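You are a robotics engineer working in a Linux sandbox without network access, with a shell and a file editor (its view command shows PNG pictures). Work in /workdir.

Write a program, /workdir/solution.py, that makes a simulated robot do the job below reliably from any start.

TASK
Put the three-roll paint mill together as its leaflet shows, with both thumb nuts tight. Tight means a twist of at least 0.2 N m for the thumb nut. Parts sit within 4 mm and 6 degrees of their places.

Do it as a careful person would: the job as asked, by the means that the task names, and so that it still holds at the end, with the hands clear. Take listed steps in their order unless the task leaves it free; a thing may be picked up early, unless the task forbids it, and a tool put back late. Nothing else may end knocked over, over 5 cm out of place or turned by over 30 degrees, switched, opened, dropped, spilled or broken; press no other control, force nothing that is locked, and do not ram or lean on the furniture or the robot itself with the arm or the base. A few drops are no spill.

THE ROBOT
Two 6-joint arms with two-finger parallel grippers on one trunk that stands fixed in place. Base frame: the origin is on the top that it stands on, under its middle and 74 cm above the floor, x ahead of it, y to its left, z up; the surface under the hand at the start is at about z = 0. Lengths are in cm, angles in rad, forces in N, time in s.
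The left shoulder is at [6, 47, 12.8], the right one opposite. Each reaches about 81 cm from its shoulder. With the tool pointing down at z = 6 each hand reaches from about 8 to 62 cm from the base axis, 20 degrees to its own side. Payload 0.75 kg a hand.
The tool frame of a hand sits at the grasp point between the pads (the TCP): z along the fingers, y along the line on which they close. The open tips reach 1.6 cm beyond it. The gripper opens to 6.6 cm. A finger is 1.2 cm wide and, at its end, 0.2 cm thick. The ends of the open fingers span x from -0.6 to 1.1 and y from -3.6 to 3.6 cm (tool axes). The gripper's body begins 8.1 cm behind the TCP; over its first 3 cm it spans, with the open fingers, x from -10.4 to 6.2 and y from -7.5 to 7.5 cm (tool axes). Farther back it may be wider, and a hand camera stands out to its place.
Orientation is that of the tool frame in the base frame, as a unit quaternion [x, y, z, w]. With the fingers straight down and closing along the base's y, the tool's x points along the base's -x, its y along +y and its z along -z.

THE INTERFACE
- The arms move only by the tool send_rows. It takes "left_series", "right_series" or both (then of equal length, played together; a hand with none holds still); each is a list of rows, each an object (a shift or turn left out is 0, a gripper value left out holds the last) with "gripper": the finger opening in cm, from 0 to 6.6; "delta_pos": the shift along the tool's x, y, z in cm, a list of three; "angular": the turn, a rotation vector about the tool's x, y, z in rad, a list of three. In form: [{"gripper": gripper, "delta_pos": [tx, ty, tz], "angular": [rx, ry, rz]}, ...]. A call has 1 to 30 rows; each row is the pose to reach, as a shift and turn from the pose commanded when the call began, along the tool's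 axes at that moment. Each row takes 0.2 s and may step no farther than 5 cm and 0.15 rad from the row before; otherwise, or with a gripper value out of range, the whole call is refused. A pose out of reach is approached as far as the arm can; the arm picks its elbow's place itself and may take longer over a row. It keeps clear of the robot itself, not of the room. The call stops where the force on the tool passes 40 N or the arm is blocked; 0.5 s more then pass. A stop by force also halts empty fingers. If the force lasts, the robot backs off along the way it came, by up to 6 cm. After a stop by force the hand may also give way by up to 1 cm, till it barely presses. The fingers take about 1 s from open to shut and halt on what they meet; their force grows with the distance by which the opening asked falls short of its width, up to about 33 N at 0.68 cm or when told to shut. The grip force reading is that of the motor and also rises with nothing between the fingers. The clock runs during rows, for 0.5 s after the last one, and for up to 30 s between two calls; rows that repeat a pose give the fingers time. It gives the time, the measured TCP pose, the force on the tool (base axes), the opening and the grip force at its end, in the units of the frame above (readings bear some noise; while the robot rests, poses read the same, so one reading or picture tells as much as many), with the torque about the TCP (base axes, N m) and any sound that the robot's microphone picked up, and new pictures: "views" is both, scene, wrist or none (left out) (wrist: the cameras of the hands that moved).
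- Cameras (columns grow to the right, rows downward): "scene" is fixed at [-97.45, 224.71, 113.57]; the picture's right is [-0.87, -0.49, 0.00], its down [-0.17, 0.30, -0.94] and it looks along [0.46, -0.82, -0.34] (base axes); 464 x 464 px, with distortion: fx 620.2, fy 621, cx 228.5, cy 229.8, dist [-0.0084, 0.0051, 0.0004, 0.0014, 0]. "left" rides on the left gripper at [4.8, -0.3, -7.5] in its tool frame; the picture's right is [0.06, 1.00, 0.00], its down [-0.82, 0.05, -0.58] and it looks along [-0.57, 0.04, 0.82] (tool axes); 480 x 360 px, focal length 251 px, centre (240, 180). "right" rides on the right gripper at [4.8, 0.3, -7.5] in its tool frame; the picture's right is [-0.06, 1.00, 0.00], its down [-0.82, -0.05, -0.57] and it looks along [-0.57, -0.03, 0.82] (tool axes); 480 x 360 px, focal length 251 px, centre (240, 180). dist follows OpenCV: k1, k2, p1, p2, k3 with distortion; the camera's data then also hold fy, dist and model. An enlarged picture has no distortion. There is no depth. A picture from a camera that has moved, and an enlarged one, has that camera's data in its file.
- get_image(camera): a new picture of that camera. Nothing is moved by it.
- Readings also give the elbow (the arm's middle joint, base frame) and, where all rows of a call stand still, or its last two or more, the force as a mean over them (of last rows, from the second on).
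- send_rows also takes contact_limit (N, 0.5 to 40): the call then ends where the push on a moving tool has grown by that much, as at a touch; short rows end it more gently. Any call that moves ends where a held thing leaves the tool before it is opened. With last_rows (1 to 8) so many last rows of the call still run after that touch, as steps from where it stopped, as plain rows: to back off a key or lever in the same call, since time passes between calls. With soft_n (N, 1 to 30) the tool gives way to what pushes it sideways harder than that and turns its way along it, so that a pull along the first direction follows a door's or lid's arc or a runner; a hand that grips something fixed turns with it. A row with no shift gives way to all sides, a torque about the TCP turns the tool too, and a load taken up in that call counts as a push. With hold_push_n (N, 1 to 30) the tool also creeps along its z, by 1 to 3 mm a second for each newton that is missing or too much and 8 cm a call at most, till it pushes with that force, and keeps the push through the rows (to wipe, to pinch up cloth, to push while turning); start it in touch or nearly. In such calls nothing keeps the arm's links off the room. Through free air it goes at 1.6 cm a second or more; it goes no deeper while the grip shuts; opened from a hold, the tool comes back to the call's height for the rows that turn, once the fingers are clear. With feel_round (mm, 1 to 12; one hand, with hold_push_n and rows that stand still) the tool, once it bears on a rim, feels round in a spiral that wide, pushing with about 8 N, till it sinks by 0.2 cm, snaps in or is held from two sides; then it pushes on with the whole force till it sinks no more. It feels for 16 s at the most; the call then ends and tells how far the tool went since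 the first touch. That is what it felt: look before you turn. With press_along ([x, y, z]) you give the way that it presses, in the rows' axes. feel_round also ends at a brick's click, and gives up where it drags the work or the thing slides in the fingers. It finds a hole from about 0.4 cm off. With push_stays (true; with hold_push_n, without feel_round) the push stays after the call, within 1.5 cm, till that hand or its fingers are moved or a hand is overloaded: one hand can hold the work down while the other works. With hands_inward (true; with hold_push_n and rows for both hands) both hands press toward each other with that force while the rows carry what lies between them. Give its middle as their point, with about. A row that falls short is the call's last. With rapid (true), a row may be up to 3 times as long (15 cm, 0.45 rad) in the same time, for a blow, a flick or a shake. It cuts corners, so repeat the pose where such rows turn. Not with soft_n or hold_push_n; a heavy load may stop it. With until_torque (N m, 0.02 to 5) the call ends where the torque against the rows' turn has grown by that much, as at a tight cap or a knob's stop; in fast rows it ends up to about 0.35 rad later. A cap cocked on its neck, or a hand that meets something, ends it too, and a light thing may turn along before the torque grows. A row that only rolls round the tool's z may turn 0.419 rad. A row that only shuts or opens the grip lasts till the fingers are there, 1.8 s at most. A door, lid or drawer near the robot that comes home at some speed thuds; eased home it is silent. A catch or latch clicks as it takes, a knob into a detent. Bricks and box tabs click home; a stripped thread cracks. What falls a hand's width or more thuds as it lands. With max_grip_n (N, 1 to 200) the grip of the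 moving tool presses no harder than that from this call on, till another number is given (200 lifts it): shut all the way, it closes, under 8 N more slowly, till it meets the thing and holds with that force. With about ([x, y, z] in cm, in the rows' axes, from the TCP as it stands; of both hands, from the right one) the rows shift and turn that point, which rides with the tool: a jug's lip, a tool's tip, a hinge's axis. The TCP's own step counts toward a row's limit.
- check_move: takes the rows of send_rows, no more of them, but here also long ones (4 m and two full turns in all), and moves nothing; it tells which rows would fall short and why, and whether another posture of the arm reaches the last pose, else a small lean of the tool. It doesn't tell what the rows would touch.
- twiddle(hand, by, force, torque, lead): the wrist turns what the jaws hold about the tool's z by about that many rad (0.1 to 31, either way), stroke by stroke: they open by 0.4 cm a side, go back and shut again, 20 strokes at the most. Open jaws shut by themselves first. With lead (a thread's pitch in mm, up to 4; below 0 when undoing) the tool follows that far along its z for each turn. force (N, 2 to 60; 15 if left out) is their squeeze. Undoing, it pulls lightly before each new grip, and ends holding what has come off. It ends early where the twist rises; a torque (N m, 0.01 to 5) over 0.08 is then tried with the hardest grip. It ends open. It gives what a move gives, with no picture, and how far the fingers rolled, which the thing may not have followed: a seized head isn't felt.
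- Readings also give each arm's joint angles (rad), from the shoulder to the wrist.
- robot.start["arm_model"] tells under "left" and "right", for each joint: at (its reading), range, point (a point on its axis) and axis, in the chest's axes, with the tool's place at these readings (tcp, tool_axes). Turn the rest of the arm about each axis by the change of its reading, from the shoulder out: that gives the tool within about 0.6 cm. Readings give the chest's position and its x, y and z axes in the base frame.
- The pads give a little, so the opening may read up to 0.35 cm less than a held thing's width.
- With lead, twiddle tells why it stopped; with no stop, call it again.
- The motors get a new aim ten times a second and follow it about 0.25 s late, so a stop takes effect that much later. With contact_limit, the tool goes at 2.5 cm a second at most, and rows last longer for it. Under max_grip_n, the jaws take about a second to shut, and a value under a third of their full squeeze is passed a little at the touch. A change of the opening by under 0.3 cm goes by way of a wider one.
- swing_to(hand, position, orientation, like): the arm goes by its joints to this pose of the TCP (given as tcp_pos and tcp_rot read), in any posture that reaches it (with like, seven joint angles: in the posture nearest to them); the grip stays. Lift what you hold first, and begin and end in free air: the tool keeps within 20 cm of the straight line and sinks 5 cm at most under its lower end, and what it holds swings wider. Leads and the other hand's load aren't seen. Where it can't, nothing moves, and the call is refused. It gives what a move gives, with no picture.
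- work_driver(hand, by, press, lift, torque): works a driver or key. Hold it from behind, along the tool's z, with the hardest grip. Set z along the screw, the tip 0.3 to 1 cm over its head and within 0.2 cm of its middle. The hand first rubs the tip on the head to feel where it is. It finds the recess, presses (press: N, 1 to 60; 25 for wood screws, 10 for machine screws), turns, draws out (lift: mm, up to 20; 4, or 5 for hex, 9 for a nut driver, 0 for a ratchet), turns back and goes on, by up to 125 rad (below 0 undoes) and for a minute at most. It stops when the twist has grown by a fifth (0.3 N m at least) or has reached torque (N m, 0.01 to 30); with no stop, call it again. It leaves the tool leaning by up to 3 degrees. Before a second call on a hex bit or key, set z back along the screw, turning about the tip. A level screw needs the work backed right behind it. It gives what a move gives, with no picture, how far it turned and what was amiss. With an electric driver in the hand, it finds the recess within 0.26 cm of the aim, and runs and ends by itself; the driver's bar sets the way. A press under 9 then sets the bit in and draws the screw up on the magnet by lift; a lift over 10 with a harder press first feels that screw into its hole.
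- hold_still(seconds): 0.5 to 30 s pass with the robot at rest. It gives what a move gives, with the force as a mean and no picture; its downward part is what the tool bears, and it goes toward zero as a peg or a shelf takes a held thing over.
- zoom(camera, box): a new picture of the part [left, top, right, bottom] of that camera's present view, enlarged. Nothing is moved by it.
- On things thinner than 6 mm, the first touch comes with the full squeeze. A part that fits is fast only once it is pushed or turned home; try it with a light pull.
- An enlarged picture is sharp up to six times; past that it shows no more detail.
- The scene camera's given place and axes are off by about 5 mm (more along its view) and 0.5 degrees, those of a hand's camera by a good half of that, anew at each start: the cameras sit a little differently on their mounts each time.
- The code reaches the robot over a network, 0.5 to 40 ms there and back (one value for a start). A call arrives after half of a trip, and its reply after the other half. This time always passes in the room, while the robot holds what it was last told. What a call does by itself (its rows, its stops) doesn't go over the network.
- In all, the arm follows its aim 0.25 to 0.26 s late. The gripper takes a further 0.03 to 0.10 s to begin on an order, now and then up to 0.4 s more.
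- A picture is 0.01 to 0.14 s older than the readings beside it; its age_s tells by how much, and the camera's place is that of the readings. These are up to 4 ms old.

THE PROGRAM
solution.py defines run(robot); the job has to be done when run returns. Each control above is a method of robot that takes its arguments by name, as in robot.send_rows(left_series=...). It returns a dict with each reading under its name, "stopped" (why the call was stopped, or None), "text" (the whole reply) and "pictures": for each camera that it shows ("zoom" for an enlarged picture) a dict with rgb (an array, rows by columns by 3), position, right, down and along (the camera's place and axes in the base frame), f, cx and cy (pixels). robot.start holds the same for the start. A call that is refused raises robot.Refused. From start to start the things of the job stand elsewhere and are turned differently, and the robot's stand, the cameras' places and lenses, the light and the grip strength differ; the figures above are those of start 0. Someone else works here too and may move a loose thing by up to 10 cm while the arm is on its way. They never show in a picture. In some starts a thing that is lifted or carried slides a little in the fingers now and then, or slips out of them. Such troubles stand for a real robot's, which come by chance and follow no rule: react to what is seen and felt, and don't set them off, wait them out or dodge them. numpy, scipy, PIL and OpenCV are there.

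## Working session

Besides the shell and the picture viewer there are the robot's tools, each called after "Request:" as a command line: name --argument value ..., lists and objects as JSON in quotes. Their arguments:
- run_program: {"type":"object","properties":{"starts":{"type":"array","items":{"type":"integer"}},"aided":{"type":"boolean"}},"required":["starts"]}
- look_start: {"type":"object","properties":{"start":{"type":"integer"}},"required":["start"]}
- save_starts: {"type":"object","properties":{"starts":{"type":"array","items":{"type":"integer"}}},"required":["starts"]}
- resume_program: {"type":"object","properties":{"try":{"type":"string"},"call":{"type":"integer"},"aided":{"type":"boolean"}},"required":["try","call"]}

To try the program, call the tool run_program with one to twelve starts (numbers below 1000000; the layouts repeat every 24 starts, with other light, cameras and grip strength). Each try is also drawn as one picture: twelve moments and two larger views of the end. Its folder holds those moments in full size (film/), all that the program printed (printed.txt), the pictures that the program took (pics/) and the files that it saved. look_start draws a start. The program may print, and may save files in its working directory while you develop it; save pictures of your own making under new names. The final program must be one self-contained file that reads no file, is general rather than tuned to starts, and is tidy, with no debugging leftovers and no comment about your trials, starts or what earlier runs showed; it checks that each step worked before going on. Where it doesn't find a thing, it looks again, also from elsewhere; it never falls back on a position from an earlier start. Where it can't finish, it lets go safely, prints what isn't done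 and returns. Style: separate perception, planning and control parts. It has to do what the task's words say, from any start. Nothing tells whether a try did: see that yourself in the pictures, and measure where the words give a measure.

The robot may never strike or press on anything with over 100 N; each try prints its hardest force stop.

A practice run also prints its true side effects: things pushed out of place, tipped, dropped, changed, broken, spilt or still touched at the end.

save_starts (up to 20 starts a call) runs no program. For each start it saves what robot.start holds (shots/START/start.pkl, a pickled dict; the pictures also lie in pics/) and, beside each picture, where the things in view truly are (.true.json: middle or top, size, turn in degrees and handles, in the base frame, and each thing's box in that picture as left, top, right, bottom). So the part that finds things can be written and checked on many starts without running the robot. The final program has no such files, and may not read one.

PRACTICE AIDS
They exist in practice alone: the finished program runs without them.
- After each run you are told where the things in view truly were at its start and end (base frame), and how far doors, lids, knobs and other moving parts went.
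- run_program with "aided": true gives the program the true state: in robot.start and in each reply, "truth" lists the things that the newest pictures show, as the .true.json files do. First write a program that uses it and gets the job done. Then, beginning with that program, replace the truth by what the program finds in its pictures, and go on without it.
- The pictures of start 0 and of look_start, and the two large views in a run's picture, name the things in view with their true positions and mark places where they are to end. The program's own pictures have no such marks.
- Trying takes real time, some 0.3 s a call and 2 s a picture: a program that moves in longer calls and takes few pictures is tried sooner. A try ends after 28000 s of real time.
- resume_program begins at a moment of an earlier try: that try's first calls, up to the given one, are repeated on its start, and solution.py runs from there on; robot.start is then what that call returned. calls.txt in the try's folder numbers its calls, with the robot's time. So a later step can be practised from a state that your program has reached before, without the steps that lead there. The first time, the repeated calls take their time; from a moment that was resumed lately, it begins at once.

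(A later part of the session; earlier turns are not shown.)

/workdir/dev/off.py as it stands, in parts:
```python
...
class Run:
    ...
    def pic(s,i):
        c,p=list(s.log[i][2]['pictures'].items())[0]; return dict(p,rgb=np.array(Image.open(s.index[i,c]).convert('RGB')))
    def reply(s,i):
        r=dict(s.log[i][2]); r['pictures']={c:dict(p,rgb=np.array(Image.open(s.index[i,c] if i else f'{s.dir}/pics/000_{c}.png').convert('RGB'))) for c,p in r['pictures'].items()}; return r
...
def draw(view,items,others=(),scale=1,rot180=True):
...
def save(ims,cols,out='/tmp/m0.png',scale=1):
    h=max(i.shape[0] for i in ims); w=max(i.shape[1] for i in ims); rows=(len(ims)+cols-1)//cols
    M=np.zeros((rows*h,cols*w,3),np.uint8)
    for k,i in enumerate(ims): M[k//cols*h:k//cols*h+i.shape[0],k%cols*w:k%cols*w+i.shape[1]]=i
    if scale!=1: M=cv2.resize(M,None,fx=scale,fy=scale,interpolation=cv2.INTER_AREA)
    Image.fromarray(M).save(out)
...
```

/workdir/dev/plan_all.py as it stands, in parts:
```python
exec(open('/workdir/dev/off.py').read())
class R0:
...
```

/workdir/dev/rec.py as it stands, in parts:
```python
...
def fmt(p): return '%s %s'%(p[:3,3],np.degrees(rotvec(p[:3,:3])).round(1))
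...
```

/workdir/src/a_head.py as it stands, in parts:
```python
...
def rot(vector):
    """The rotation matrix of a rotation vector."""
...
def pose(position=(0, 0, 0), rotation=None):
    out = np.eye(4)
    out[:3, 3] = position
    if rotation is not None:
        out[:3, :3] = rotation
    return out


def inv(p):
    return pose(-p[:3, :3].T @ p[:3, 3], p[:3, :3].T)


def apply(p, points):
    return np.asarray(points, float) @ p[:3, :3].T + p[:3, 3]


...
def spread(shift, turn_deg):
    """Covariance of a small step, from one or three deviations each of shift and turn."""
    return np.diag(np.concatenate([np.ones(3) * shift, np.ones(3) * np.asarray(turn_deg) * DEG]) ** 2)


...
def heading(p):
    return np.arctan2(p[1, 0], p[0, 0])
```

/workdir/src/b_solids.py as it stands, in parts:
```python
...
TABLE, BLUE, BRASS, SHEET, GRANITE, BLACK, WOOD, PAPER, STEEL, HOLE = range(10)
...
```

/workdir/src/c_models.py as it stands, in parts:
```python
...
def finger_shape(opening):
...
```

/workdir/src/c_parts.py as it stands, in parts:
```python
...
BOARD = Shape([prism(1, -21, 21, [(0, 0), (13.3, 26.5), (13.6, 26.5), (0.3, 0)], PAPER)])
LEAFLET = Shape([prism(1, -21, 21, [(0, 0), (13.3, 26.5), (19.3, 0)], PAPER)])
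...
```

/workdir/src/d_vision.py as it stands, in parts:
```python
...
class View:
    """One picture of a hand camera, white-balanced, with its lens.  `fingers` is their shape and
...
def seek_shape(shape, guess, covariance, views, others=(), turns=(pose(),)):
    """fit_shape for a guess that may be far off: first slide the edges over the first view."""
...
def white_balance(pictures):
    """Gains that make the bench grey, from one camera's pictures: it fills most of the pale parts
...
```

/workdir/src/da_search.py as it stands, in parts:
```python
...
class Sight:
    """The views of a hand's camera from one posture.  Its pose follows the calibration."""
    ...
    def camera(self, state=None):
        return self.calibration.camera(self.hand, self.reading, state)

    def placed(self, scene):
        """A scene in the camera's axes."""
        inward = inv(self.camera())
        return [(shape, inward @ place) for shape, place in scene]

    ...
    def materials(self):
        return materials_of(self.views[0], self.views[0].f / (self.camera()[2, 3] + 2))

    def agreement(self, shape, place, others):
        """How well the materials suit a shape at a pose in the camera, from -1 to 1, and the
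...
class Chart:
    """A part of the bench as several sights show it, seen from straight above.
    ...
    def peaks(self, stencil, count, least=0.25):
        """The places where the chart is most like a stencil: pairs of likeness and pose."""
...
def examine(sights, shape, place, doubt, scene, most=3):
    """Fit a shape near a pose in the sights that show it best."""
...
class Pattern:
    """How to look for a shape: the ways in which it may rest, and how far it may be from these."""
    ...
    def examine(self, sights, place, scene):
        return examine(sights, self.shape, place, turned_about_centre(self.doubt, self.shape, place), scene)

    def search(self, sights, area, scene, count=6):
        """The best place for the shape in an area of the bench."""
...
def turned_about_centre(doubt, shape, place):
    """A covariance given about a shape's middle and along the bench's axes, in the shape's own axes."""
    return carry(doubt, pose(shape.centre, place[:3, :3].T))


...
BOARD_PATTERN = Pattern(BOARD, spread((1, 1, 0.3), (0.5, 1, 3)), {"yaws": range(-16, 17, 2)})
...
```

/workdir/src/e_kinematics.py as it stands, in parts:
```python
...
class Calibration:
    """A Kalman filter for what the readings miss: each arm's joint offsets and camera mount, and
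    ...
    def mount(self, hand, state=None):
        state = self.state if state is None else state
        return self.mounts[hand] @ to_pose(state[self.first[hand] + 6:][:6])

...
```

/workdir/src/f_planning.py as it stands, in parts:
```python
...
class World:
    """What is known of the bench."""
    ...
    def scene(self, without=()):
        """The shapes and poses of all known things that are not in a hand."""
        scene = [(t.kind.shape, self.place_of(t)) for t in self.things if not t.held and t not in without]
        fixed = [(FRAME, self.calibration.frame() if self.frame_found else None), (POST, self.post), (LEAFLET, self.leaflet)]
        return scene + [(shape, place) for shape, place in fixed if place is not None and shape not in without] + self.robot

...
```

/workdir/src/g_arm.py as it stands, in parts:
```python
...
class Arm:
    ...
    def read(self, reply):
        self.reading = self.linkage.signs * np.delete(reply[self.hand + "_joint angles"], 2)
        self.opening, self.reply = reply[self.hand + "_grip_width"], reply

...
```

Request:
run_program --starts '[0,1,2,3,4,5,9,10,14,15,16,19]' --aided true

```text
start 0: the program ran to its end; ended at 118 s after 66 calls; force stops 0; side effects: none; picture: runs/025_start0/film.png
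truly, at the start (base frame, cm): two-gear roll middle [34.9, 17.5, 3.4], turned -90.0 degrees; brass-gear roll middle [16.3, 6.5, 2.3], turned -59.0 degrees; black-gear roll middle [20.3, 23.2, 2.0], turned -116.0 degrees; bearing comb middle [14.8, -24.5, 1.9], turned -96.0 degrees; bearing comb middle [46.4, -25.5, 1.9], turned -5.0 degrees; steel hopper middle [33.6, -22.6, 2.0], turned -108.0 degrees; steel apron chute middle [45.0, -43.0, 0.9], turned 86.0 degrees; roll mill crank middle [33.4, -34.0, 5.1], turned 90.0 degrees; thumb nut middle [49.7, -2.7, 0.8], turned 137.0 degrees; thumb nut middle [25.7, -23.3, 0.8], turned 88.0 degrees; piston middle [32.4, 32.5, 4.1], turned -90.0 degrees; palm knob middle [23.9, 34.0, 1.2], turned 90.0 degrees; steel barrel middle [33.4, 40.5, 3.1], turned -90.0 degrees; leaflet middle [64.8, -10.5, 13.3], turned -90.0 degrees; brass screw cap middle [24.4, 41.0, 0.8], turned 90.0 degrees
truly, at the end (base frame, cm): two-gear roll middle [34.9, 17.5, 3.4], turned -90.0 degrees; brass-gear roll middle [16.3, 6.5, 2.3], turned -59.0 degrees; black-gear roll middle [20.3, 23.2, 2.0], turned -116.0 degrees; bearing comb middle [14.8, -24.5, 1.9], turned -96.0 degrees; bearing comb middle [46.4, -25.5, 1.9], turned -5.0 degrees; steel hopper middle [33.6, -22.6, 2.0], turned -108.0 degrees; steel apron chute middle [45.0, -43.0, 0.9], turned 86.0 degrees; roll mill crank middle [33.4, -34.0, 5.1], turned 90.0 degrees; thumb nut middle [49.7, -2.7, 0.8], turned 137.0 degrees; thumb nut middle [25.7, -23.3, 0.8], turned 88.0 degrees; steel barrel middle [33.4, 40.5, 3.1], turned -90.0 degrees; brass screw cap middle [24.4, 41.0, 0.8], turned 90.0 degrees; piston middle [32.4, 32.5, 4.1], turned -90.0 degrees; palm knob middle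 [23.9, 34.0, 1.2], turned 90.0 degrees; leaflet middle [59.8, 53.0, 13.3], turned -90.0 degrees; brass nozzle middle [23.9, 69.2, 2.9], turned -90.0 degrees
right [ 0.08  0.01  0.04 -1.96  1.86  1.68] [33.18 -4.53 -0.01] 18
left [ 0.01  0.18 -0.12 -2.3  -0.83 -0.16] [33.2  -4.5  -0.01] 35
Traceback (most recent call last):
  File "solution.py", line 1519, in run
    try: f(Recorder(robot))
         ~^^^^^^^^^^^^^^^^^
  File "solution.py", line 1535, in run
    note('cal',state=c.calibration.state,cov=c.calibration.covariance,truth=TRUTH,sights=[(s.call,s.hand,s.reading) for s in S]); print(len(S),LOG[-1][2]['time'])
                                                                                                                                               ~~~~~~~~~~^^^^^^^^
KeyError: 'time'

cpu 3

start 1: the program ran to its end; ended at 120 s after 68 calls; force stops 0; side effects: none; picture: runs/025_start1/film.png
truly, at the start (base frame, cm): two-gear roll middle [34.9, 17.5, 3.4], turned -90.0 degrees; brass-gear roll middle [19.3, 17.3, 2.3], turned -128.0 degrees; black-gear roll middle [42.1, 17.8, 3.4], turned -90.0 degrees; bearing comb middle [20.3, -22.7, 1.9], turned 158.0 degrees; bearing comb middle [16.7, 4.8, 1.9], turned 65.0 degrees; steel hopper middle [35.7, -43.5, 2.0], turned 171.0 degrees; steel apron chute middle [53.7, -36.2, 0.9], turned 120.0 degrees; roll mill crank middle [33.4, -34.0, 5.1], turned 90.0 degrees; thumb nut middle [22.0, -37.4, 0.8], turned 43.0 degrees; thumb nut middle [17.1, -6.7, 0.8], turned -86.0 degrees; leaflet middle [57.7, -3.4, 13.3], turned -88.0 degrees; piston middle [32.4, 32.5, 4.1], turned -90.0 degrees; palm knob middle [23.9, 34.0, 1.2], turned 90.0 degrees; steel barrel middle [33.4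, 40.5, 3.1], turned -90.0 degrees; brass screw cap middle [24.4, 41.0, 0.8], turned 90.0 degrees
truly, at the end (base frame, cm): two-gear roll middle [34.9, 17.5, 3.4], turned -90.0 degrees; brass-gear roll middle [19.3, 17.3, 2.3], turned -128.0 degrees; black-gear roll middle [42.1, 17.8, 3.4], turned -90.0 degrees; bearing comb middle [20.3, -22.7, 1.9], turned 158.0 degrees; bearing comb middle [16.7, 4.8, 1.9], turned 65.0 degrees; steel hopper middle [35.7, -43.5, 2.0], turned 171.0 degrees; steel apron chute middle [53.7, -36.2, 0.9], turned 120.0 degrees; roll mill crank middle [33.4, -34.0, 5.1], turned 90.0 degrees; thumb nut middle [22.0, -37.4, 0.8], turned 43.0 degrees; thumb nut middle [17.1, -6.7, 0.8], turned -86.0 degrees; steel barrel middle [33.4, 40.5, 3.1], turned -90.0 degrees; brass screw cap middle [24.4, 41.0, 0.8], turned 90.0 degrees; piston middle [32.4, 32.5, 4.1], turned -90.0 degrees; palm knob middle [23.9, 34.0, 1.2], turned 90.0 degrees; leaflet middle [59.7, 53.0, 13.3], turned -90.0 degrees
right [-0.28 -0.2  -0.21  3.66  3.92  1.29] [31.7  -3.23  0.  ] 19
left [-0.76 -0.48 -0.15  0.92  1.04 -2.04] [32.61 -3.88 -0.01] 37
Traceback (most recent call last):
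  File "solution.py", line 1519, in run
    try: f(Recorder(robot))
         ~^^^^^^^^^^^^^^^^^
  File "solution.py", line 1535, in run
    note('cal',state=c.calibration.state,cov=c.calibration.covariance,truth=TRUTH,sights=[(s.call,s.hand,s.reading) for s in S]); print(len(S),LOG[-1][2]['time'])
                                                                                                                                               ~~~~~~~~~~^^^^^^^^
KeyError: 'time'

cpu 3

start 2: the program ran to its end; ended at 115 s after 67 calls; force stops 0; side effects: none; picture: runs/025_start2/film.png
truly, at the start (base frame, cm): two-gear roll middle [18.5, 6.6, 2.3], turned 95.0 degrees; brass-gear roll middle [50.7, 13.1, 2.3], turned 169.0 degrees; black-gear roll middle [17.1, -8.4, 2.5], turned 7.0 degrees; bearing comb middle [20.2, -57.0, 1.9], turned -118.0 degrees; bearing comb middle [40.2, -49.8, 1.9], turned -146.0 degrees; steel hopper middle [47.8, -26.7, 2.0], turned 64.0 degrees; steel apron chute middle [9.8, -21.8, 0.9], turned -92.0 degrees; roll mill crank middle [33.4, -44.0, 5.1], turned 90.0 degrees; thumb nut middle [22.2, -34.3, 0.8], turned 135.0 degrees; thumb nut middle [39.6, -36.8, 0.8], turned -167.0 degrees; leaflet middle [59.8, 43.0, 13.3], turned -90.0 degrees; tube socket middle [40.9, 62.0, 2.1], turned -90.0 degrees; steel barrel middle [33.4, 30.5, 3.1], turned -90.0 degrees; yoke middle [33.4, 62.8, 1.6], turned -90.0 degrees; brass screw cap middle [24.4, 31.0, 0.8], turned 90.0 degrees; piston middle [32.4, 22.5, 4.1], turned -90.0 degrees
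truly, at the end (base frame, cm): two-gear roll middle [18.5, 6.6, 2.3], turned 95.0 degrees; brass-gear roll middle [50.7, 13.1, 2.3], turned 169.0 degrees; black-gear roll middle [17.1, -8.4, 2.5], turned 7.0 degrees; bearing comb middle [20.2, -57.0, 1.9], turned -118.0 degrees; bearing comb middle [40.2, -49.8, 1.9], turned -146.0 degrees; steel hopper middle [47.8, -26.7, 2.0], turned 64.0 degrees; steel apron chute middle [9.8, -21.8, 0.9], turned -92.0 degrees; roll mill crank middle [33.4, -44.0, 5.1], turned 90.0 degrees; thumb nut middle [22.2, -34.3, 0.8], turned 135.0 degrees; thumb nut middle [39.6, -36.8, 0.8], turned -167.0 degrees; brass nozzle middle [23.9, 59.2, 2.9], turned -90.0 degrees; steel barrel middle [33.4, 30.5, 3.1], turned -90.0 degrees; tube socket middle [40.9, 62.0, 2.1], turned -90.0 degrees; yoke middle [33.4, 62.8, 1.6], turned -90.0 degrees; leaflet middle [59.8, 43.0, 13.3], turned -90.0 degrees; brass screw cap middle [24.4, 31.0, 0.8], turned 90.0 degrees
right [ 0.1   0.22 -0.39 -3.56 -3.76 -0.63] [ 35.41 -14.76  -0.02] 18
left [ 1.86 -0.49  0.74 -2.76  0.21 -1.37] [ 34.21 -13.67   0.02] 36
Traceback (most recent call last):
  File "solution.py", line 1519, in run
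    try: f(Recorder(robot))
         ~^^^^^^^^^^^^^^^^^
  File "solution.py", line 1535, in run
    note('cal',state=c.calibration.state,cov=c.calibration.covariance,truth=TRUTH,sights=[(s.call,s.hand,s.reading) for s in S]); print(len(S),LOG[-1][2]['time'])
                                                                                                                                               ~~~~~~~~~~^^^^^^^^
KeyError: 'time'

cpu 3

start 3: the program ran to its end; ended at 115 s after 66 calls; force stops 0; side effects: none; picture: runs/025_start3/film.png
truly, at the start (base frame, cm): two-gear roll middle [34.9, 17.5, 3.4], turned -90.0 degrees; brass-gear roll middle [19.6, 8.4, 2.3], turned 63.0 degrees; black-gear roll middle [32.9, -5.2, 3.2], turned 166.0 degrees; bearing comb middle [35.6, -20.7, 1.9], turned 9.0 degrees; bearing comb middle [15.9, -27.7, 1.9], turned 70.0 degrees; steel hopper middle [49.0, -26.3, 2.0], turned 120.0 degrees; steel apron chute middle [48.2, -45.5, 0.9], turned -119.0 degrees; roll mill crank middle [33.4, -34.0, 5.1], turned 90.0 degrees; thumb nut middle [17.6, -7.4, 0.8], turned 0.0 degrees; thumb nut middle [21.9, -40.8, 0.8], turned 137.0 degrees; steel barrel middle [33.4, 40.5, 3.1], turned -90.0 degrees; leaflet middle [59.8, 53.0, 13.3], turned -90.0 degrees; piston middle [32.4, 32.5, 4.1], turned -90.0 degrees; brass screw cap middle [24.4, 41.0, 0.8], turned 90.0 degrees; tube socket middle [40.9, 72.0, 2.1], turned -90.0 degrees; brass nozzle middle [23.9, 69.2, 2.9], turned -90.0 degrees
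truly, at the end (base frame, cm): two-gear roll middle [34.9, 17.5, 3.4], turned -90.0 degrees; brass-gear roll middle [19.6, 8.4, 2.3], turned 63.0 degrees; black-gear roll middle [32.9, -5.2, 3.2], turned 166.0 degrees; bearing comb middle [35.6, -20.7, 1.9], turned 9.0 degrees; bearing comb middle [15.9, -27.7, 1.9], turned 70.0 degrees; steel hopper middle [49.0, -26.3, 2.0], turned 120.0 degrees; steel apron chute middle [48.2, -45.5, 0.9], turned -119.0 degrees; roll mill crank middle [33.4, -34.0, 5.1], turned 90.0 degrees; thumb nut middle [17.6, -7.4, 0.8], turned 0.0 degrees; thumb nut middle [21.9, -40.8, 0.8], turned 137.0 degrees; steel barrel middle [33.4, 40.5, 3.1], turned -90.0 degrees; brass screw cap middle [24.4, 41.0, 0.8], turned 90.0 degrees; piston middle [32.4, 32.5, 4.1], turned -90.0 degrees; leaflet middle [59.8, 53.0, 13.3], turned -90.0 degrees; brass nozzle middle [23.9, 69.2, 2.9], turned -90.0 degrees; yoke middle [33.4, 72.8, 1.6], turned -90.0 degrees
right [-0.13 -0.38  0.2   1.7  -0.79  0.02] [33.26 -3.72  0.01] 18
left [-0.09 -0.4   0.36  0.7   0.42 -2.12] [33.23 -3.72  0.01] 36
Traceback (most recent call last):
  File "solution.py", line 1519, in run
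    try: f(Recorder(robot))
         ~^^^^^^^^^^^^^^^^^
  File "solution.py", line 1535, in run
    note('cal',state=c.calibration.state,cov=c.calibration.covariance,truth=TRUTH,sights=[(s.call,s.hand,s.reading) for s in S]); print(len(S),LOG[-1][2]['time'])
                                                                                                                                               ~~~~~~~~~~^^^^^^^^
KeyError: 'time'

cpu 3

start 4: the program ran to its end; ended at 115 s after 67 calls; force stops 0; side effects: none; picture: runs/025_start4/film.png
truly, at the start (base frame, cm): two-gear roll middle [34.9, 12.5, 3.4], turned -90.0 degrees; brass-gear roll middle [20.2, 4.5, 2.3], turned -24.0 degrees; black-gear roll middle [53.2, 6.7, 2.0], turned -96.0 degrees; bearing comb middle [22.1, -44.7, 1.9], turned 179.0 degrees; bearing comb middle [12.3, -11.1, 1.9], turned -62.0 degrees; steel hopper middle [46.9, -9.5, 2.0], turned -104.0 degrees; steel apron chute middle [51.5, -52.0, 0.9], turned -117.0 degrees; roll mill crank middle [33.4, -39.0, 5.1], turned 90.0 degrees; thumb nut middle [14.2, -20.5, 0.8], turned -76.0 degrees; thumb nut middle [26.6, -20.5, 0.8], turned 121.0 degrees; leaflet middle [59.8, 48.0, 13.3], turned -90.0 degrees; steel barrel middle [33.4, 35.5, 3.1], turned -90.0 degrees; tube socket middle [40.9, 67.0, 2.1], turned -90.0 degrees; brass nozzle middle [23.9, 64.2, 2.9], turned -90.0 degrees; yoke middle [33.4, 67.8, 1.6], turned -90.0 degrees; leaflet middle [64.0, -11.4, 13.3], turned -92.0 degrees
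truly, at the end (base frame, cm): two-gear roll middle [34.9, 12.5, 3.4], turned -90.0 degrees; brass-gear roll middle [20.2, 4.5, 2.3], turned -24.0 degrees; black-gear roll middle [53.2, 6.7, 2.0], turned -96.0 degrees; bearing comb middle [22.1, -44.7, 1.9], turned 179.0 degrees; bearing comb middle [12.3, -11.1, 1.9], turned -62.0 degrees; steel hopper middle [46.9, -9.5, 2.0], turned -104.0 degrees; steel apron chute middle [51.5, -52.0, 0.9], turned -117.0 degrees; roll mill crank middle [33.4, -39.0, 5.1], turned 90.0 degrees; thumb nut middle [14.2, -20.5, 0.8], turned -76.0 degrees; thumb nut middle [26.6, -20.5, 0.8], turned 121.0 degrees; steel barrel middle [33.4, 35.5, 3.1], turned -90.0 degrees; brass nozzle middle [23.9, 64.2, 2.9], turned -90.0 degrees; leaflet middle [59.8, 48.0, 13.3], turned -90.0 degrees; yoke middle [33.4, 67.8, 1.6], turned -90.0 degrees; tube socket middle [40.9, 67.0, 2.1], turned -90.0 degrees
right [-0.16 -0.05 -0.35  2.29 -1.87 -4.07] [33.7  -8.58  0.01] 18
left [-1.62  0.18  0.09  5.03 -1.13 -1.2 ] [33.75 -8.54  0.01] 35
Traceback (most recent call last):
  File "solution.py", line 1519, in run
    try: f(Recorder(robot))
         ~^^^^^^^^^^^^^^^^^
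  File "solution.py", line 1535, in run
    note('cal',state=c.calibration.state,cov=c.calibration.covariance,truth=TRUTH,sights=[(s.call,s.hand,s.reading) for s in S]); print(len(S),LOG[-1][2]['time'])
                                                                                                                                               ~~~~~~~~~~^^^^^^^^
KeyError: 'time'

cpu 3

start 5: the program ran to its end; ended at 114 s after 66 calls; force stops 0; side effects: none; picture: runs/025_start5/film.png
truly, at the start (base frame, cm): two-gear roll middle [34.9, 17.5, 3.4], turned -90.0 degrees; brass-gear roll middle [11.7, -1.2, 2.3], turned -100.0 degrees; black-gear roll middle [52.6, 14.2, 2.0], turned -78.0 degrees; bearing comb middle [18.4, -24.6, 1.9], turned -74.0 degrees; bearing comb middle [47.4, -30.8, 1.9], turned 32.0 degrees; steel hopper middle [45.1, -18.9, 2.0], turned 164.0 degrees; steel apron chute middle [34.0, -40.9, 0.9], turned -120.0 degrees; roll mill crank middle [33.4, -34.0, 5.1], turned 90.0 degrees; thumb nut middle [27.8, -23.8, 0.8], turned 115.0 degrees; thumb nut middle [32.8, -17.5, 0.8], turned -47.0 degrees; steel barrel middle [33.4, 40.5, 3.1], turned -90.0 degrees; leaflet middle [59.7, 53.0, 13.3], turned -90.0 degrees; piston middle [32.4, 32.5, 4.1], turned -90.0 degrees; brass screw cap middle [24.4, 41.0, 0.8], turned 90.0 degrees; palm knob middle [23.9, 34.0, 1.2], turned 90.0 degrees; tube socket middle [40.9, 72.0, 2.1], turned -90.0 degrees
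truly, at the end (base frame, cm): two-gear roll middle [34.9, 17.5, 3.4], turned -90.0 degrees; brass-gear roll middle [11.7, -1.2, 2.3], turned -100.0 degrees; black-gear roll middle [52.6, 14.2, 2.0], turned -78.0 degrees; bearing comb middle [18.4, -24.6, 1.9], turned -74.0 degrees; bearing comb middle [47.4, -30.8, 1.9], turned 32.0 degrees; steel hopper middle [45.1, -18.9, 2.0], turned 164.0 degrees; steel apron chute middle [34.0, -40.9, 0.9], turned -120.0 degrees; roll mill crank middle [33.4, -34.0, 5.1], turned 90.0 degrees; thumb nut middle [27.8, -23.8, 0.8], turned 115.0 degrees; thumb nut middle [32.8, -17.5, 0.8], turned -47.0 degrees; steel barrel middle [33.4, 40.5, 3.1], turned -90.0 degrees; brass screw cap middle [24.4, 41.0, 0.8], turned 90.0 degrees; piston middle [32.4, 32.5, 4.1], turned -90.0 degrees; palm knob middle [23.9, 34.0, 1.2], turned 90.0 degrees; leaflet middle [59.7, 53.0, 13.3], turned -90.0 degrees
right [ 0.04  0.31 -0.41 -1.88 -1.43  0.11] [34.43 -4.31 -0.01] 18
left [-1.74  0.56 -0.43  4.4  -1.59  1.74] [33.7  -3.78  0.  ] 36
Traceback (most recent call last):
  File "solution.py", line 1519, in run
    try: f(Recorder(robot))
         ~^^^^^^^^^^^^^^^^^
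  File "solution.py", line 1535, in run
    note('cal',state=c.calibration.state,cov=c.calibration.covariance,truth=TRUTH,sights=[(s.call,s.hand,s.reading) for s in S]); print(len(S),LOG[-1][2]['time'])
                                                                                                                                               ~~~~~~~~~~^^^^^^^^
KeyError: 'time'

cpu 3

start 9: the program ran to its end; ended at 114 s after 67 calls; force stops 0; side effects: none; picture: runs/025_start9/film.png
truly, at the start (base frame, cm): two-gear roll middle [34.9, 17.5, 3.4], turned -90.0 degrees; brass-gear roll middle [23.1, 7.5, 2.3], turned 17.0 degrees; black-gear roll middle [42.1, 17.8, 3.4], turned -90.0 degrees; bearing comb middle [31.4, -24.5, 1.9], turned 21.0 degrees; bearing comb middle [5.9, -15.6, 1.9], turned 174.0 degrees; steel hopper middle [44.7, -30.4, 2.0], turned -67.0 degrees; steel apron chute middle [21.5, -42.5, 0.9], turned 156.0 degrees; roll mill crank middle [33.4, -34.0, 5.1], turned 90.0 degrees; thumb nut middle [24.4, -33.0, 0.8], turned 122.0 degrees; thumb nut middle [17.7, -0.9, 0.8], turned 166.0 degrees; steel barrel middle [33.4, 40.5, 3.1], turned -90.0 degrees; brass screw cap middle [24.4, 41.0, 0.8], turned 90.0 degrees; piston middle [32.4, 32.5, 4.1], turned -90.0 degrees; palm knob middle [23.9, 34.0, 1.2], turned 90.0 degrees; brass nozzle middle [23.9, 69.2, 2.9], turned -90.0 degrees; leaflet middle [59.8, 53.0, 13.3], turned -90.0 degrees
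truly, at the end (base frame, cm): two-gear roll middle [34.9, 17.5, 3.4], turned -90.0 degrees; brass-gear roll middle [23.1, 7.5, 2.3], turned 17.0 degrees; black-gear roll middle [42.1, 17.8, 3.4], turned -90.0 degrees; bearing comb middle [31.4, -24.5, 1.9], turned 21.0 degrees; bearing comb middle [5.9, -15.6, 1.9], turned 174.0 degrees; steel hopper middle [44.7, -30.4, 2.0], turned -67.0 degrees; steel apron chute middle [21.5, -42.5, 0.9], turned 156.0 degrees; roll mill crank middle [33.4, -34.0, 5.1], turned 90.0 degrees; thumb nut middle [24.4, -33.0, 0.8], turned 122.0 degrees; thumb nut middle [17.7, -0.9, 0.8], turned 166.0 degrees; steel barrel middle [33.4, 40.5, 3.1], turned -90.0 degrees; brass screw cap middle [24.4, 41.0, 0.8], turned 90.0 degrees; piston middle [32.4, 32.5, 4.1], turned -90.0 degrees; palm knob middle [23.9, 34.0, 1.2], turned 90.0 degrees; leaflet middle [59.8, 53.0, 13.3], turned -90.0 degrees
right [-0.22 -0.05 -0.01  1.91  1.26  2.87] [32.69 -3.71  0.01] 17
left [-0.14 -0.3   0.39  0.29  1.3  -0.39] [32.85 -3.78  0.  ] 35
Traceback (most recent call last):
  File "solution.py", line 1519, in run
    try: f(Recorder(robot))
         ~^^^^^^^^^^^^^^^^^
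  File "solution.py", line 1535, in run
    note('cal',state=c.calibration.state,cov=c.calibration.covariance,truth=TRUTH,sights=[(s.call,s.hand,s.reading) for s in S]); print(len(S),LOG[-1][2]['time'])
                                                                                                                                               ~~~~~~~~~~^^^^^^^^
KeyError: 'time'

cpu 3

start 10: the program ran to its end; ended at 114 s after 65 calls; force stops 0; side effects: none; picture: runs/025_start10/film.png
truly, at the start (base frame, cm): two-gear roll middle [43.0, 26.2, 2.3], turned 167.0 degrees; brass-gear roll middle [20.4, 13.5, 2.3], turned 78.0 degrees; black-gear roll middle [34.8, -2.4, 3.2], turned 12.0 degrees; bearing comb middle [40.2, -36.7, 1.9], turned -14.0 degrees; bearing comb middle [33.3, -48.4, 1.9], turned -104.0 degrees; steel hopper middle [42.2, -21.4, 2.0], turned 19.0 degrees; steel apron chute middle [63.1, -39.4, 0.9], turned 138.0 degrees; roll mill crank middle [33.4, -34.0, 5.1], turned 90.0 degrees; thumb nut middle [49.6, -30.2, 0.8], turned -77.0 degrees; thumb nut middle [25.2, -38.3, 0.8], turned 168.0 degrees; steel barrel middle [33.4, 40.5, 3.1], turned -90.0 degrees; brass screw cap middle [24.4, 41.0, 0.8], turned 90.0 degrees; piston middle [32.4, 32.5, 4.1], turned -90.0 degrees; palm knob middle [23.9, 34.0, 1.2], turned 90.0 degrees; brass nozzle middle [23.9, 69.2, 2.9], turned -90.0 degrees; leaflet middle [59.8, 53.0, 13.3], turned -90.0 degrees
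truly, at the end (base frame, cm): two-gear roll middle [43.0, 26.2, 2.3], turned 167.0 degrees; brass-gear roll middle [20.4, 13.5, 2.3], turned 78.0 degrees; black-gear roll middle [34.8, -2.4, 3.2], turned 12.0 degrees; bearing comb middle [40.2, -36.7, 1.9], turned -14.0 degrees; bearing comb middle [33.3, -48.4, 1.9], turned -104.0 degrees; steel hopper middle [42.2, -21.4, 2.0], turned 19.0 degrees; steel apron chute middle [63.1, -39.4, 0.9], turned 138.0 degrees; roll mill crank middle [33.4, -34.0, 5.1], turned 90.0 degrees; thumb nut middle [49.6, -30.2, 0.8], turned -77.0 degrees; thumb nut middle [25.2, -38.3, 0.8], turned 168.0 degrees; steel barrel middle [33.4, 40.5, 3.1], turned -90.0 degrees; brass screw cap middle [24.4, 41.0, 0.8], turned 90.0 degrees; piston middle [32.4, 32.5, 4.1], turned -90.0 degrees; palm knob middle [23.9, 34.0, 1.2], turned 90.0 degrees; leaflet middle [59.8, 53.0, 13.3], turned -90.0 degrees
right [-0.09 -0.34  0.05  0.77  1.61 -2.81] [32.68 -3.87 -0.  ] 17
left [-1.52  0.02  0.5   3.74  0.52  0.95] [32.7  -3.83 -0.01] 34
Traceback (most recent call last):
  File "solution.py", line 1519, in run
    try: f(Recorder(robot))
         ~^^^^^^^^^^^^^^^^^
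  File "solution.py", line 1535, in run
    note('cal',state=c.calibration.state,cov=c.calibration.covariance,truth=TRUTH,sights=[(s.call,s.hand,s.reading) for s in S]); print(len(S),LOG[-1][2]['time'])
                                                                                                                                               ~~~~~~~~~~^^^^^^^^
KeyError: 'time'

cpu 3

start 14: the program ran to its end; ended at 116 s after 67 calls; force stops 0; side effects: none; picture: runs/025_start14/film.png
truly, at the start (base frame, cm): two-gear roll middle [48.7, 13.1, 2.3], turned 86.0 degrees; brass-gear roll middle [18.2, 10.7, 2.3], turned -67.0 degrees; black-gear roll middle [33.4, 28.5, 2.0], turned -1.0 degrees; bearing comb middle [28.8, -26.3, 1.9], turned 59.0 degrees; bearing comb middle [42.6, -22.7, 1.9], turned -178.0 degrees; steel hopper middle [6.9, -24.9, 2.0], turned 117.0 degrees; steel apron chute middle [42.0, -39.5, 0.9], turned 150.0 degrees; roll mill crank middle [33.4, -34.0, 5.1], turned 90.0 degrees; thumb nut middle [48.3, -24.9, 0.8], turned 60.0 degrees; thumb nut middle [18.3, -15.1, 0.8], turned -158.0 degrees; leaflet middle [63.8, 0.8, 13.3], turned -92.0 degrees; piston middle [32.4, 32.5, 4.1], turned -90.0 degrees; steel barrel middle [33.4, 40.5, 3.1], turned -90.0 degrees; brass screw cap middle [24.4, 41.0, 0.8], turned 90.0 degrees
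truly, at the end (base frame, cm): two-gear roll middle [48.7, 13.1, 2.3], turned 86.0 degrees; brass-gear roll middle [18.2, 10.7, 2.3], turned -67.0 degrees; black-gear roll middle [33.4, 28.5, 2.0], turned -1.0 degrees; bearing comb middle [28.8, -26.3, 1.9], turned 59.0 degrees; bearing comb middle [42.6, -22.7, 1.9], turned -178.0 degrees; steel hopper middle [6.9, -24.9, 2.0], turned 117.0 degrees; steel apron chute middle [42.0, -39.5, 0.9], turned 150.0 degrees; roll mill crank middle [33.4, -34.0, 5.1], turned 90.0 degrees; thumb nut middle [48.3, -24.9, 0.8], turned 60.0 degrees; thumb nut middle [18.3, -15.1, 0.8], turned -158.0 degrees; steel barrel middle [33.4, 40.5, 3.1], turned -90.0 degrees; brass screw cap middle [24.4, 41.0, 0.8], turned 90.0 degrees; piston middle [32.4, 32.5, 4.1], turned -90.0 degrees; palm knob middle [23.9, 34.0, 1.2], turned 90.0 degrees; leaflet middle [59.8, 53.0, 13.3], turned -90.0 degrees
right [ 0.17 -1.67  1.01  1.38 -0.51  0.21] [32.96 -3.83  0.02] 19
left [ 0.32 -0.12  0.42 -0.48  0.7  -0.86] [33.15 -3.86  0.01] 37
Traceback (most recent call last):
  File "solution.py", line 1519, in run
    try: f(Recorder(robot))
         ~^^^^^^^^^^^^^^^^^
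  File "solution.py", line 1535, in run
    note('cal',state=c.calibration.state,cov=c.calibration.covariance,truth=TRUTH,sights=[(s.call,s.hand,s.reading) for s in S]); print(len(S),LOG[-1][2]['time'])
                                                                                                                                               ~~~~~~~~~~^^^^^^^^
KeyError: 'time'

cpu 3

start 15: the program ran to its end; ended at 110 s after 64 calls; force stops 0; side effects: none; picture: runs/025_start15/film.png
truly, at the start (base frame, cm): two-gear roll middle [34.9, 17.5, 3.4], turned -90.0 degrees; brass-gear roll middle [23.1, 12.0, 2.3], turned 123.0 degrees; black-gear roll middle [32.7, -4.2, 3.2], turned -29.0 degrees; bearing comb middle [48.5, -2.4, 1.9], turned 19.0 degrees; bearing comb middle [15.1, -11.8, 1.9], turned -38.0 degrees; steel hopper middle [44.1, -23.5, 2.0], turned -70.0 degrees; steel apron chute middle [43.4, -42.6, 0.9], turned 114.0 degrees; roll mill crank middle [33.4, -34.0, 5.1], turned 90.0 degrees; thumb nut middle [17.9, -34.9, 0.8], turned -3.0 degrees; thumb nut middle [34.9, -17.4, 0.8], turned 93.0 degrees; steel barrel middle [33.4, 40.5, 3.1], turned -90.0 degrees; brass screw cap middle [24.4, 41.0, 0.8], turned 90.0 degrees; piston middle [32.4, 32.5, 4.1], turned -90.0 degrees; palm knob middle [23.9, 34.0, 1.2], turned 90.0 degrees; brass nozzle middle [23.9, 69.2, 2.9], turned -90.0 degrees; leaflet middle [59.7, 53.0, 13.3], turned -90.0 degrees
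truly, at the end (base frame, cm): two-gear roll middle [34.9, 17.5, 3.4], turned -90.0 degrees; brass-gear roll middle [23.1, 12.0, 2.3], turned 123.0 degrees; black-gear roll middle [32.7, -4.2, 3.2], turned -29.0 degrees; bearing comb middle [48.5, -2.4, 1.9], turned 19.0 degrees; bearing comb middle [15.1, -11.8, 1.9], turned -38.0 degrees; steel hopper middle [44.1, -23.5, 2.0], turned -70.0 degrees; steel apron chute middle [43.4, -42.6, 0.9], turned 114.0 degrees; roll mill crank middle [33.4, -34.0, 5.1], turned 90.0 degrees; thumb nut middle [17.9, -34.9, 0.8], turned -3.0 degrees; thumb nut middle [34.9, -17.4, 0.8], turned 93.0 degrees; steel barrel middle [33.4, 40.5, 3.1], turned -90.0 degrees; brass screw cap middle [24.4, 41.0, 0.8], turned 90.0 degrees; piston middle [32.4, 32.5, 4.1], turned -90.0 degrees; leaflet middle [59.7, 53.0, 13.3], turned -90.0 degrees; palm knob middle [23.9, 34.0, 1.2], turned 90.0 degrees; tube socket middle [40.9, 72.0, 2.1], turned -90.0 degrees
right [-0.15  0.13 -0.07  0.86 -0.05  0.97] [33.43 -3.91  0.01] 17
left [ 1.47 -0.39  0.21 -3.28  1.18  0.24] [33.38 -3.95  0.01] 34
Traceback (most recent call last):
  File "solution.py", line 1519, in run
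    try: f(Recorder(robot))
         ~^^^^^^^^^^^^^^^^^
  File "solution.py", line 1535, in run
    note('cal',state=c.calibration.state,cov=c.calibration.covariance,truth=TRUTH,sights=[(s.call,s.hand,s.reading) for s in S]); print(len(S),LOG[-1][2]['time'])
                                                                                                                                               ~~~~~~~~~~^^^^^^^^
KeyError: 'time'

cpu 3

start 16: the program ran to its end; ended at 117 s after 66 calls; force stops 0; side effects: none; picture: runs/025_start16/film.png
truly, at the start (base frame, cm): two-gear roll middle [34.9, 17.5, 3.4], turned -90.0 degrees; brass-gear roll middle [17.8, 15.3, 2.3], turned -165.0 degrees; black-gear roll middle [42.1, 17.8, 3.4], turned -90.0 degrees; bearing comb middle [52.0, 3.0, 1.9], turned 11.0 degrees; bearing comb middle [17.9, -14.1, 1.9], turned -81.0 degrees; steel hopper middle [39.0, -22.1, 2.0], turned -116.0 degrees; steel apron chute middle [60.8, -40.1, 0.9], turned -163.0 degrees; roll mill crank middle [33.4, -34.0, 5.1], turned 90.0 degrees; thumb nut middle [52.4, -14.8, 0.8], turned 98.0 degrees; thumb nut middle [34.1, -37.8, 0.8], turned -48.0 degrees; piston middle [32.4, 32.5, 4.1], turned -90.0 degrees; palm knob middle [23.9, 34.0, 1.2], turned 90.0 degrees; leaflet middle [65.4, -1.4, 13.3], turned -90.0 degrees; steel barrel middle [33.4, 40.5, 3.1], turned -90.0 degrees; brass screw cap middle [24.4, 41.0, 0.8], turned 90.0 degrees
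truly, at the end (base frame, cm): two-gear roll middle [34.9, 17.5, 3.4], turned -90.0 degrees; brass-gear roll middle [17.8, 15.3, 2.3], turned -165.0 degrees; black-gear roll middle [42.1, 17.8, 3.4], turned -90.0 degrees; bearing comb middle [52.0, 3.0, 1.9], turned 11.0 degrees; bearing comb middle [17.9, -14.1, 1.9], turned -81.0 degrees; steel hopper middle [39.0, -22.1, 2.0], turned -116.0 degrees; steel apron chute middle [60.8, -40.1, 0.9], turned -163.0 degrees; roll mill crank middle [33.4, -34.0, 5.1], turned 90.0 degrees; thumb nut middle [52.4, -14.8, 0.8], turned 98.0 degrees; steel barrel middle [33.4, 40.5, 3.1], turned -90.0 degrees; brass screw cap middle [24.4, 41.0, 0.8], turned 90.0 degrees; piston middle [32.4, 32.5, 4.1], turned -90.0 degrees; palm knob middle [23.9, 34.0, 1.2], turned 90.0 degrees; leaflet middle [59.7, 53.0, 13.3], turned -90.0 degrees
right [-0.02 -0.21  0.13 -0.97  1.48  0.6 ] [33.02 -4.29 -0.01] 18
left [-1.25  0.26 -0.24  1.15 -1.32  2.04] [33.11 -4.3  -0.01] 35
Traceback (most recent call last):
  File "solution.py", line 1519, in run
    try: f(Recorder(robot))
         ~^^^^^^^^^^^^^^^^^
  File "solution.py", line 1535, in run
    note('cal',state=c.calibration.state,cov=c.calibration.covariance,truth=TRUTH,sights=[(s.call,s.hand,s.reading) for s in S]); print(len(S),LOG[-1][2]['time'])
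                                                                                                                                               ~~~~~~~~~~^^^^^^^^
KeyError: 'time'

cpu 3

start 19: the program ran to its end; ended at 118 s after 67 calls; force stops 0; side effects: none; picture: runs/025_start19/film.png
truly, at the start (base frame, cm): two-gear roll middle [12.6, 15.6, 2.3], turned -136.0 degrees; brass-gear roll middle [27.7, 17.0, 3.4], turned -90.0 degrees; black-gear roll middle [42.2, 26.9, 2.0], turned -129.0 degrees; bearing comb middle [48.1, 6.4, 1.9], turned -7.0 degrees; bearing comb middle [21.5, -16.4, 1.9], turned -149.0 degrees; steel hopper middle [42.9, -24.8, 2.0], turned -77.0 degrees; steel apron chute middle [38.7, -49.1, 0.9], turned -8.0 degrees; roll mill crank middle [33.4, -34.0, 5.1], turned 90.0 degrees; thumb nut middle [36.2, -38.2, 0.8], turned 10.0 degrees; thumb nut middle [49.8, -25.1, 0.8], turned -99.0 degrees; steel barrel middle [33.4, 40.5, 3.1], turned -90.0 degrees; leaflet middle [59.8, 53.0, 13.3], turned -90.0 degrees; piston middle [32.4, 32.5, 4.1], turned -90.0 degrees; brass screw cap middle [24.4, 41.0, 0.8], turned 90.0 degrees; palm knob middle [23.9, 34.0, 1.2], turned 90.0 degrees; tube socket middle [40.9, 72.0, 2.1], turned -90.0 degrees
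truly, at the end (base frame, cm): two-gear roll middle [12.6, 15.6, 2.3], turned -136.0 degrees; brass-gear roll middle [27.7, 17.0, 3.4], turned -90.0 degrees; black-gear roll middle [42.2, 26.9, 2.0], turned -129.0 degrees; bearing comb middle [48.1, 6.4, 1.9], turned -7.0 degrees; bearing comb middle [21.5, -16.4, 1.9], turned -149.0 degrees; steel hopper middle [42.9, -24.8, 2.0], turned -77.0 degrees; steel apron chute middle [38.7, -49.1, 0.9], turned -8.0 degrees; roll mill crank middle [33.4, -34.0, 5.1], turned 90.0 degrees; thumb nut middle [36.2, -38.2, 0.8], turned 10.0 degrees; thumb nut middle [49.8, -25.1, 0.8], turned -99.0 degrees; steel barrel middle [33.4, 40.5, 3.1], turned -90.0 degrees; brass screw cap middle [24.4, 41.0, 0.8], turned 90.0 degrees; piston middle [32.4, 32.5, 4.1], turned -90.0 degrees; palm knob middle [23.9, 34.0, 1.2], turned 90.0 degrees; leaflet middle [59.8, 53.0, 13.3], turned -90.0 degrees; tube socket middle [40.9, 72.0, 2.1], turned -90.0 degrees
right [-0.34 -0.31  0.11  4.52  2.51 -0.46] [31.64 -3.09  0.02] 18
left [-1.07 -0.25  0.03  1.33 -0.86 -0.17] [33.13 -4.05 -0.01] 36
Traceback (most recent call last):
  File "solution.py", line 1519, in run
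    try: f(Recorder(robot))
         ~^^^^^^^^^^^^^^^^^
  File "solution.py", line 1535, in run
    note('cal',state=c.calibration.state,cov=c.calibration.covariance,truth=TRUTH,sights=[(s.call,s.hand,s.reading) for s in S]); print(len(S),LOG[-1][2]['time'])
                                                                                                                                               ~~~~~~~~~~^^^^^^^^
KeyError: 'time'

cpu 3
```

```bash
cd /workdir; cat > dev/surv.py <<'E'
exec(open('/workdir/dev/off.py').read())
def load_survey(name):
    R=Run(name); st=R.reply(0); cal=Calibration(st,('left','right')); c=[n for n in R.notes if n[1]=='cal'][0][2]
    cal.state,cal.covariance=c['state'],c['cov']; gains={h:white_balance([R.pic(i) for i,hh,_ in c['sights'] if hh==h]) for h in('left','right')}
    S=[Sight(h,rd,cal,View(R.pic(i),gains[h],(finger_shape(6.6),inv(cal.mount(h))))) for i,h,rd in c['sights']]
    w=World(cal); w.frame_found=True
    return R,w,S,c['truth']
E
sed -i 's/s.dir=glob.glob(f.\/workdir\/runs\/{name}\*.)\[0\]/s.dir=f"\/workdir\/runs\/{name}"/' dev/off.py; grep -n "s.dir=" dev/off.py
cat > /tmp/t4.py <<'E'
exec(open('/workdir/dev/surv.py').read())
for n in sys.argv[1:]:
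    R,w,S,T=load_survey('025_start'+n); t0=time.time(); scene=w.scene()
    L=min(T['leaflet'],key=lambda t:t['centre'][1]); true=pose(L['centre'],rot(Z*np.radians(L['yaw']+90)))@pose(-LEAFLET.centre)
    ch=Chart(S,((40,85),(-66,42)),scene); out=[]
    for s,p in ch.peaks(BOARD_PATTERN.stencils[0],3):
        f=BOARD_PATTERN.examine(S,p,scene)
        out.append('%.2f %s %.0f -> %.2f %s %.0f'%(s,(p[:2,3]-true[:2,3]).round(1),np.degrees(heading(p)-heading(true)),f.merit,(f.place[:3,3]-true[:3,3]).round(1),np.degrees(heading(f.place)-heading(true))))
    print(n,' | '.join(out),'%.0fs'%(time.time()-t0))
E
python3 /tmp/t4.py 0 1 2 3 4 5 9 10 14 15 16 19
```

```text
6:        s.dir=f"/workdir/runs/{name}"; s.log,s.notes=pickle.load(open(s.dir+'/log.pkl','rb'))
0 0.55 [  4.2 -67. ] 0 -> 0.39 [  5.6 -65.1  -0.1] 1 | 0.38 [  4.7 -52. ] -2 -> 0.13 [  5.1 -52.   -0. ] -1 | 0.37 [  3.9 -81.6] -2 -> 0.37 [  4.5 -81.   -0.1] -2 1s
1 0.61 [ -3.2 -56.8] 2 -> 0.70 [ -2.7 -56.8  -0. ] 1 | 0.51 [ -3.3 -71.4] 0 -> 0.51 [ -2.4 -71.5   0. ] 1 | 0.50 [ 12.  -97.9] -6 -> 0.37 [ 11.4 -96.8  -0.3] -2 1s
2 0.60 [  5.1 -60. ] 2 -> 0.76 [  5.5 -59.5   0.1] 2 | 0.39 [  5.5 -74.8] 2 -> 0.17 [  6.1 -74.3   0.1] 1 | 0.39 [ -7.1 -19.9] -16 -> 0.08 [ -9.  -19.1   0. ] -13 1s
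3 0.62 [  2.2 -46.6] 0 -> 0.88 [  3.1 -48.2   0.3] 1 | 0.50 [  0.7 -32.5] 6 -> 0.33 [  1.5 -32.    0.2] 5 | 0.42 [  1.7 -63.3] 16 -> 0.19 [  3.5 -62.1   0.3] 13 1s
4 0.53 [  2.7 -60.3] 6 -> 0.63 [  4.6 -58.7   0.1] 1 | 0.49 [ 14.4 -93.2] -10 -> 0.30 [ 15.  -94.3   0.1] -11 | 0.46 [ -2.7 -44.4] -14 -> 0.21 [ -1.8 -44.    0.3] -16 1s
5 0.55 [  3.2 -60.3] 8 -> 0.54 [  4.6 -58.5   0.2] 4 | 0.50 [ 13.2 -97.7] -4 -> 0.26 [ 12.9 -97.8  -0.2] -3 | 0.48 [  1.7 -45.8] 10 -> 0.22 [  3.3 -46.    0.4] 9 1s
9 0.64 [ -0.5 -48.3] -6 -> 0.92 [ -0.  -48.9   0.3] -5 | 0.49 [ -1.  -32.2] 0 -> 0.19 [  0.2 -31.9  -0.2] -1 | 0.42 [ -2.1 -64.7] 8 -> 0.23 [ -1.3 -64.5   0.3] 4 1s
10 0.61 [  3.5 -54. ] 2 -> 0.87 [  4.  -54.6   0.3] 2 | 0.46 [  4.3 -71.5] 4 -> 0.29 [  4.9 -70.9   0.1] 3 | 0.40 [ -1.7 -32.7] 4 -> 0.20 [  1.4 -31.6   0.3] 7 1s
14 0.58 [  3.1 -50.8] -2 -> 0.93 [  3.8 -51.5   0.4] -2 | 0.46 [  2.7 -65.6] -2 -> 0.33 [  3.5 -64.9   0. ] -2 | 0.44 [-10.6 -44.6] 0 -> 0.12 [-10.8 -43.9  -0.3] 4 1s
15 0.61 [  3.2 -50.5] -4 -> 0.97 [  3.8 -51.1   0.4] -3 | 0.45 [  2.8 -65.6] -2 -> 0.35 [  3.3 -65.5   0.3] -2 | 0.44 [  0.8 -32.5] 6 -> 0.18 [  1.6 -31.8   0.2] 7 1s
16 0.57 [  2.5 -60.8] 12 -> 0.40 [  3.5 -59.8   0. ] 13 | 0.45 [ -0.1 -44.6] 0 -> 0.17 [  2.3 -45.6   0.6] 0 | 0.37 [  2.  -75.1] 8 -> 0.13 [  3.1 -74.3  -0. ] 7 1s
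19 0.62 [  3.1 -63.2] 2 -> 0.91 [  3.5 -63.1   0.7] 3 | 0.43 [  3.9 -78.3] 4 -> 0.13 [  3.6 -77.8   0. ] 3 | 0.42 [  2.7 -48.4] 2 -> 0.25 [  2.9 -47.1   0.2] 2 1s
```

```bash
cd /workdir; cat >> dev/surv.py <<'E'
def true_leaflet(R):
    L=min([t for _,_,r in R.log for t in r.get('truth') or [] if t['name']=='leaflet'],key=lambda t:t['centre'][1])
    return pose(L['centre'],rot(Z*np.radians(L['yaw']+90)))@pose(-LEAFLET.centre)
E
cat > /tmp/t4.py <<'E'
exec(open('/workdir/dev/surv.py').read())
P=Pattern(BOARD, spread((1, 1, 0.3), (0.5, 1, 3)), *({"yaws": [y]} for y in (-8,-4,0,4,8)))
for n in sys.argv[1:]:
    R,w,S,T=load_survey('025_start'+n); t0=time.time(); scene=w.scene(); true=true_leaflet(R)
    f=P.search(S,((40,85),(-66,42)),scene,1)
    print(n,'%.2f %s %.0f'%(f.merit,(f.place[:3,3]-true[:3,3]).round(1),np.degrees(heading(f.place)-heading(true))),'%.0fs'%(time.time()-t0))
E
python3 /tmp/t4.py 0 1 2 3 4 5 9 10 14 15 16 19
```

```text
0 0.48 [-0.3 -2.3 -0. ] -1 1s
1 0.70 [-0.7 -0.1 -0. ] -1 1s
2 0.86 [1.1 0.8 0.2] 2 1s
3 0.88 [-0.1  0.5  0.3] -0 1s
4 0.65 [0.1 0.4 0.1] 2 1s
5 0.54 [-0.4 -0.6  0.2] 4 1s
9 0.92 [-0.5  0.2  0.3] -0 1s
10 0.92 [-0.7  0.1  0.3] -0 1s
14 0.95 [-0.2  0.4  0.5] 0 1s
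15 0.97 [-0.1  0.1  0.4] 0 1s
16 0.38 [-2.7 -4.1  0.1] 11 1s
19 0.92 [-0.4 -0.4  0.7] -0 1s
```

```bash
cd /workdir; cat > /tmp/t5.py <<'E'
exec(open('/workdir/dev/surv.py').read())
R,w,S,T=load_survey('025_start16'); scene=w.scene(); true=true_leaflet(R)
ims=[]
for s in S:
    p=inv(s.camera())@true; a,sh=s.agreement(BOARD,p,s.placed(scene))
    if sh>0.3 and apply(p,BOARD.centre)[2]>5:
        f=seek_shape(BOARD,p,turned_about_centre(BOARD_PATTERN.doubt,BOARD,true),s.views,s.placed(scene))
        print(round(a,2),round(sh,2),round(f.score,2),f.count,fmt(inv(true)@s.camera()@f.place))
        ims+=[draw(s.views[0],[(BOARD,f.place)]),np.repeat((255*s.materials[PAPER][::-1,::-1,None]).astype(np.uint8),3,2)]
save(ims[:12],4,scale=0.7)
E
python3 /tmp/t5.py
```

```text
0.93 0.42 0.95 81.0 [-0.01 -0.44  0.1 ] [ 0.2  1.  -0.5]
0.99 0.55 0.98 139.0 [-0.03 -0.6   0.2 ] [-0.4  1.3 -0.6]
0.99 0.46 0.98 187.0 [ 0.69 -0.7   0.32] [0.  1.  2.1]
0.97 0.78 0.97 243.0 [-0.33 -0.66  0.4 ] [0.1 2.5 0.1]
0.94 0.32 0.89 58.0 [ 0.   -0.48 -0.03] [-0.   0.2 -0.8]
0.95 0.89 0.96 210.0 [-0.11 -0.42  0.44] [ 0.1  1.5 -1.6]
0.96 0.52 0.98 104.0 [ 0.2  -0.29  0.12] [ 0.4  1.  -1.1]
```

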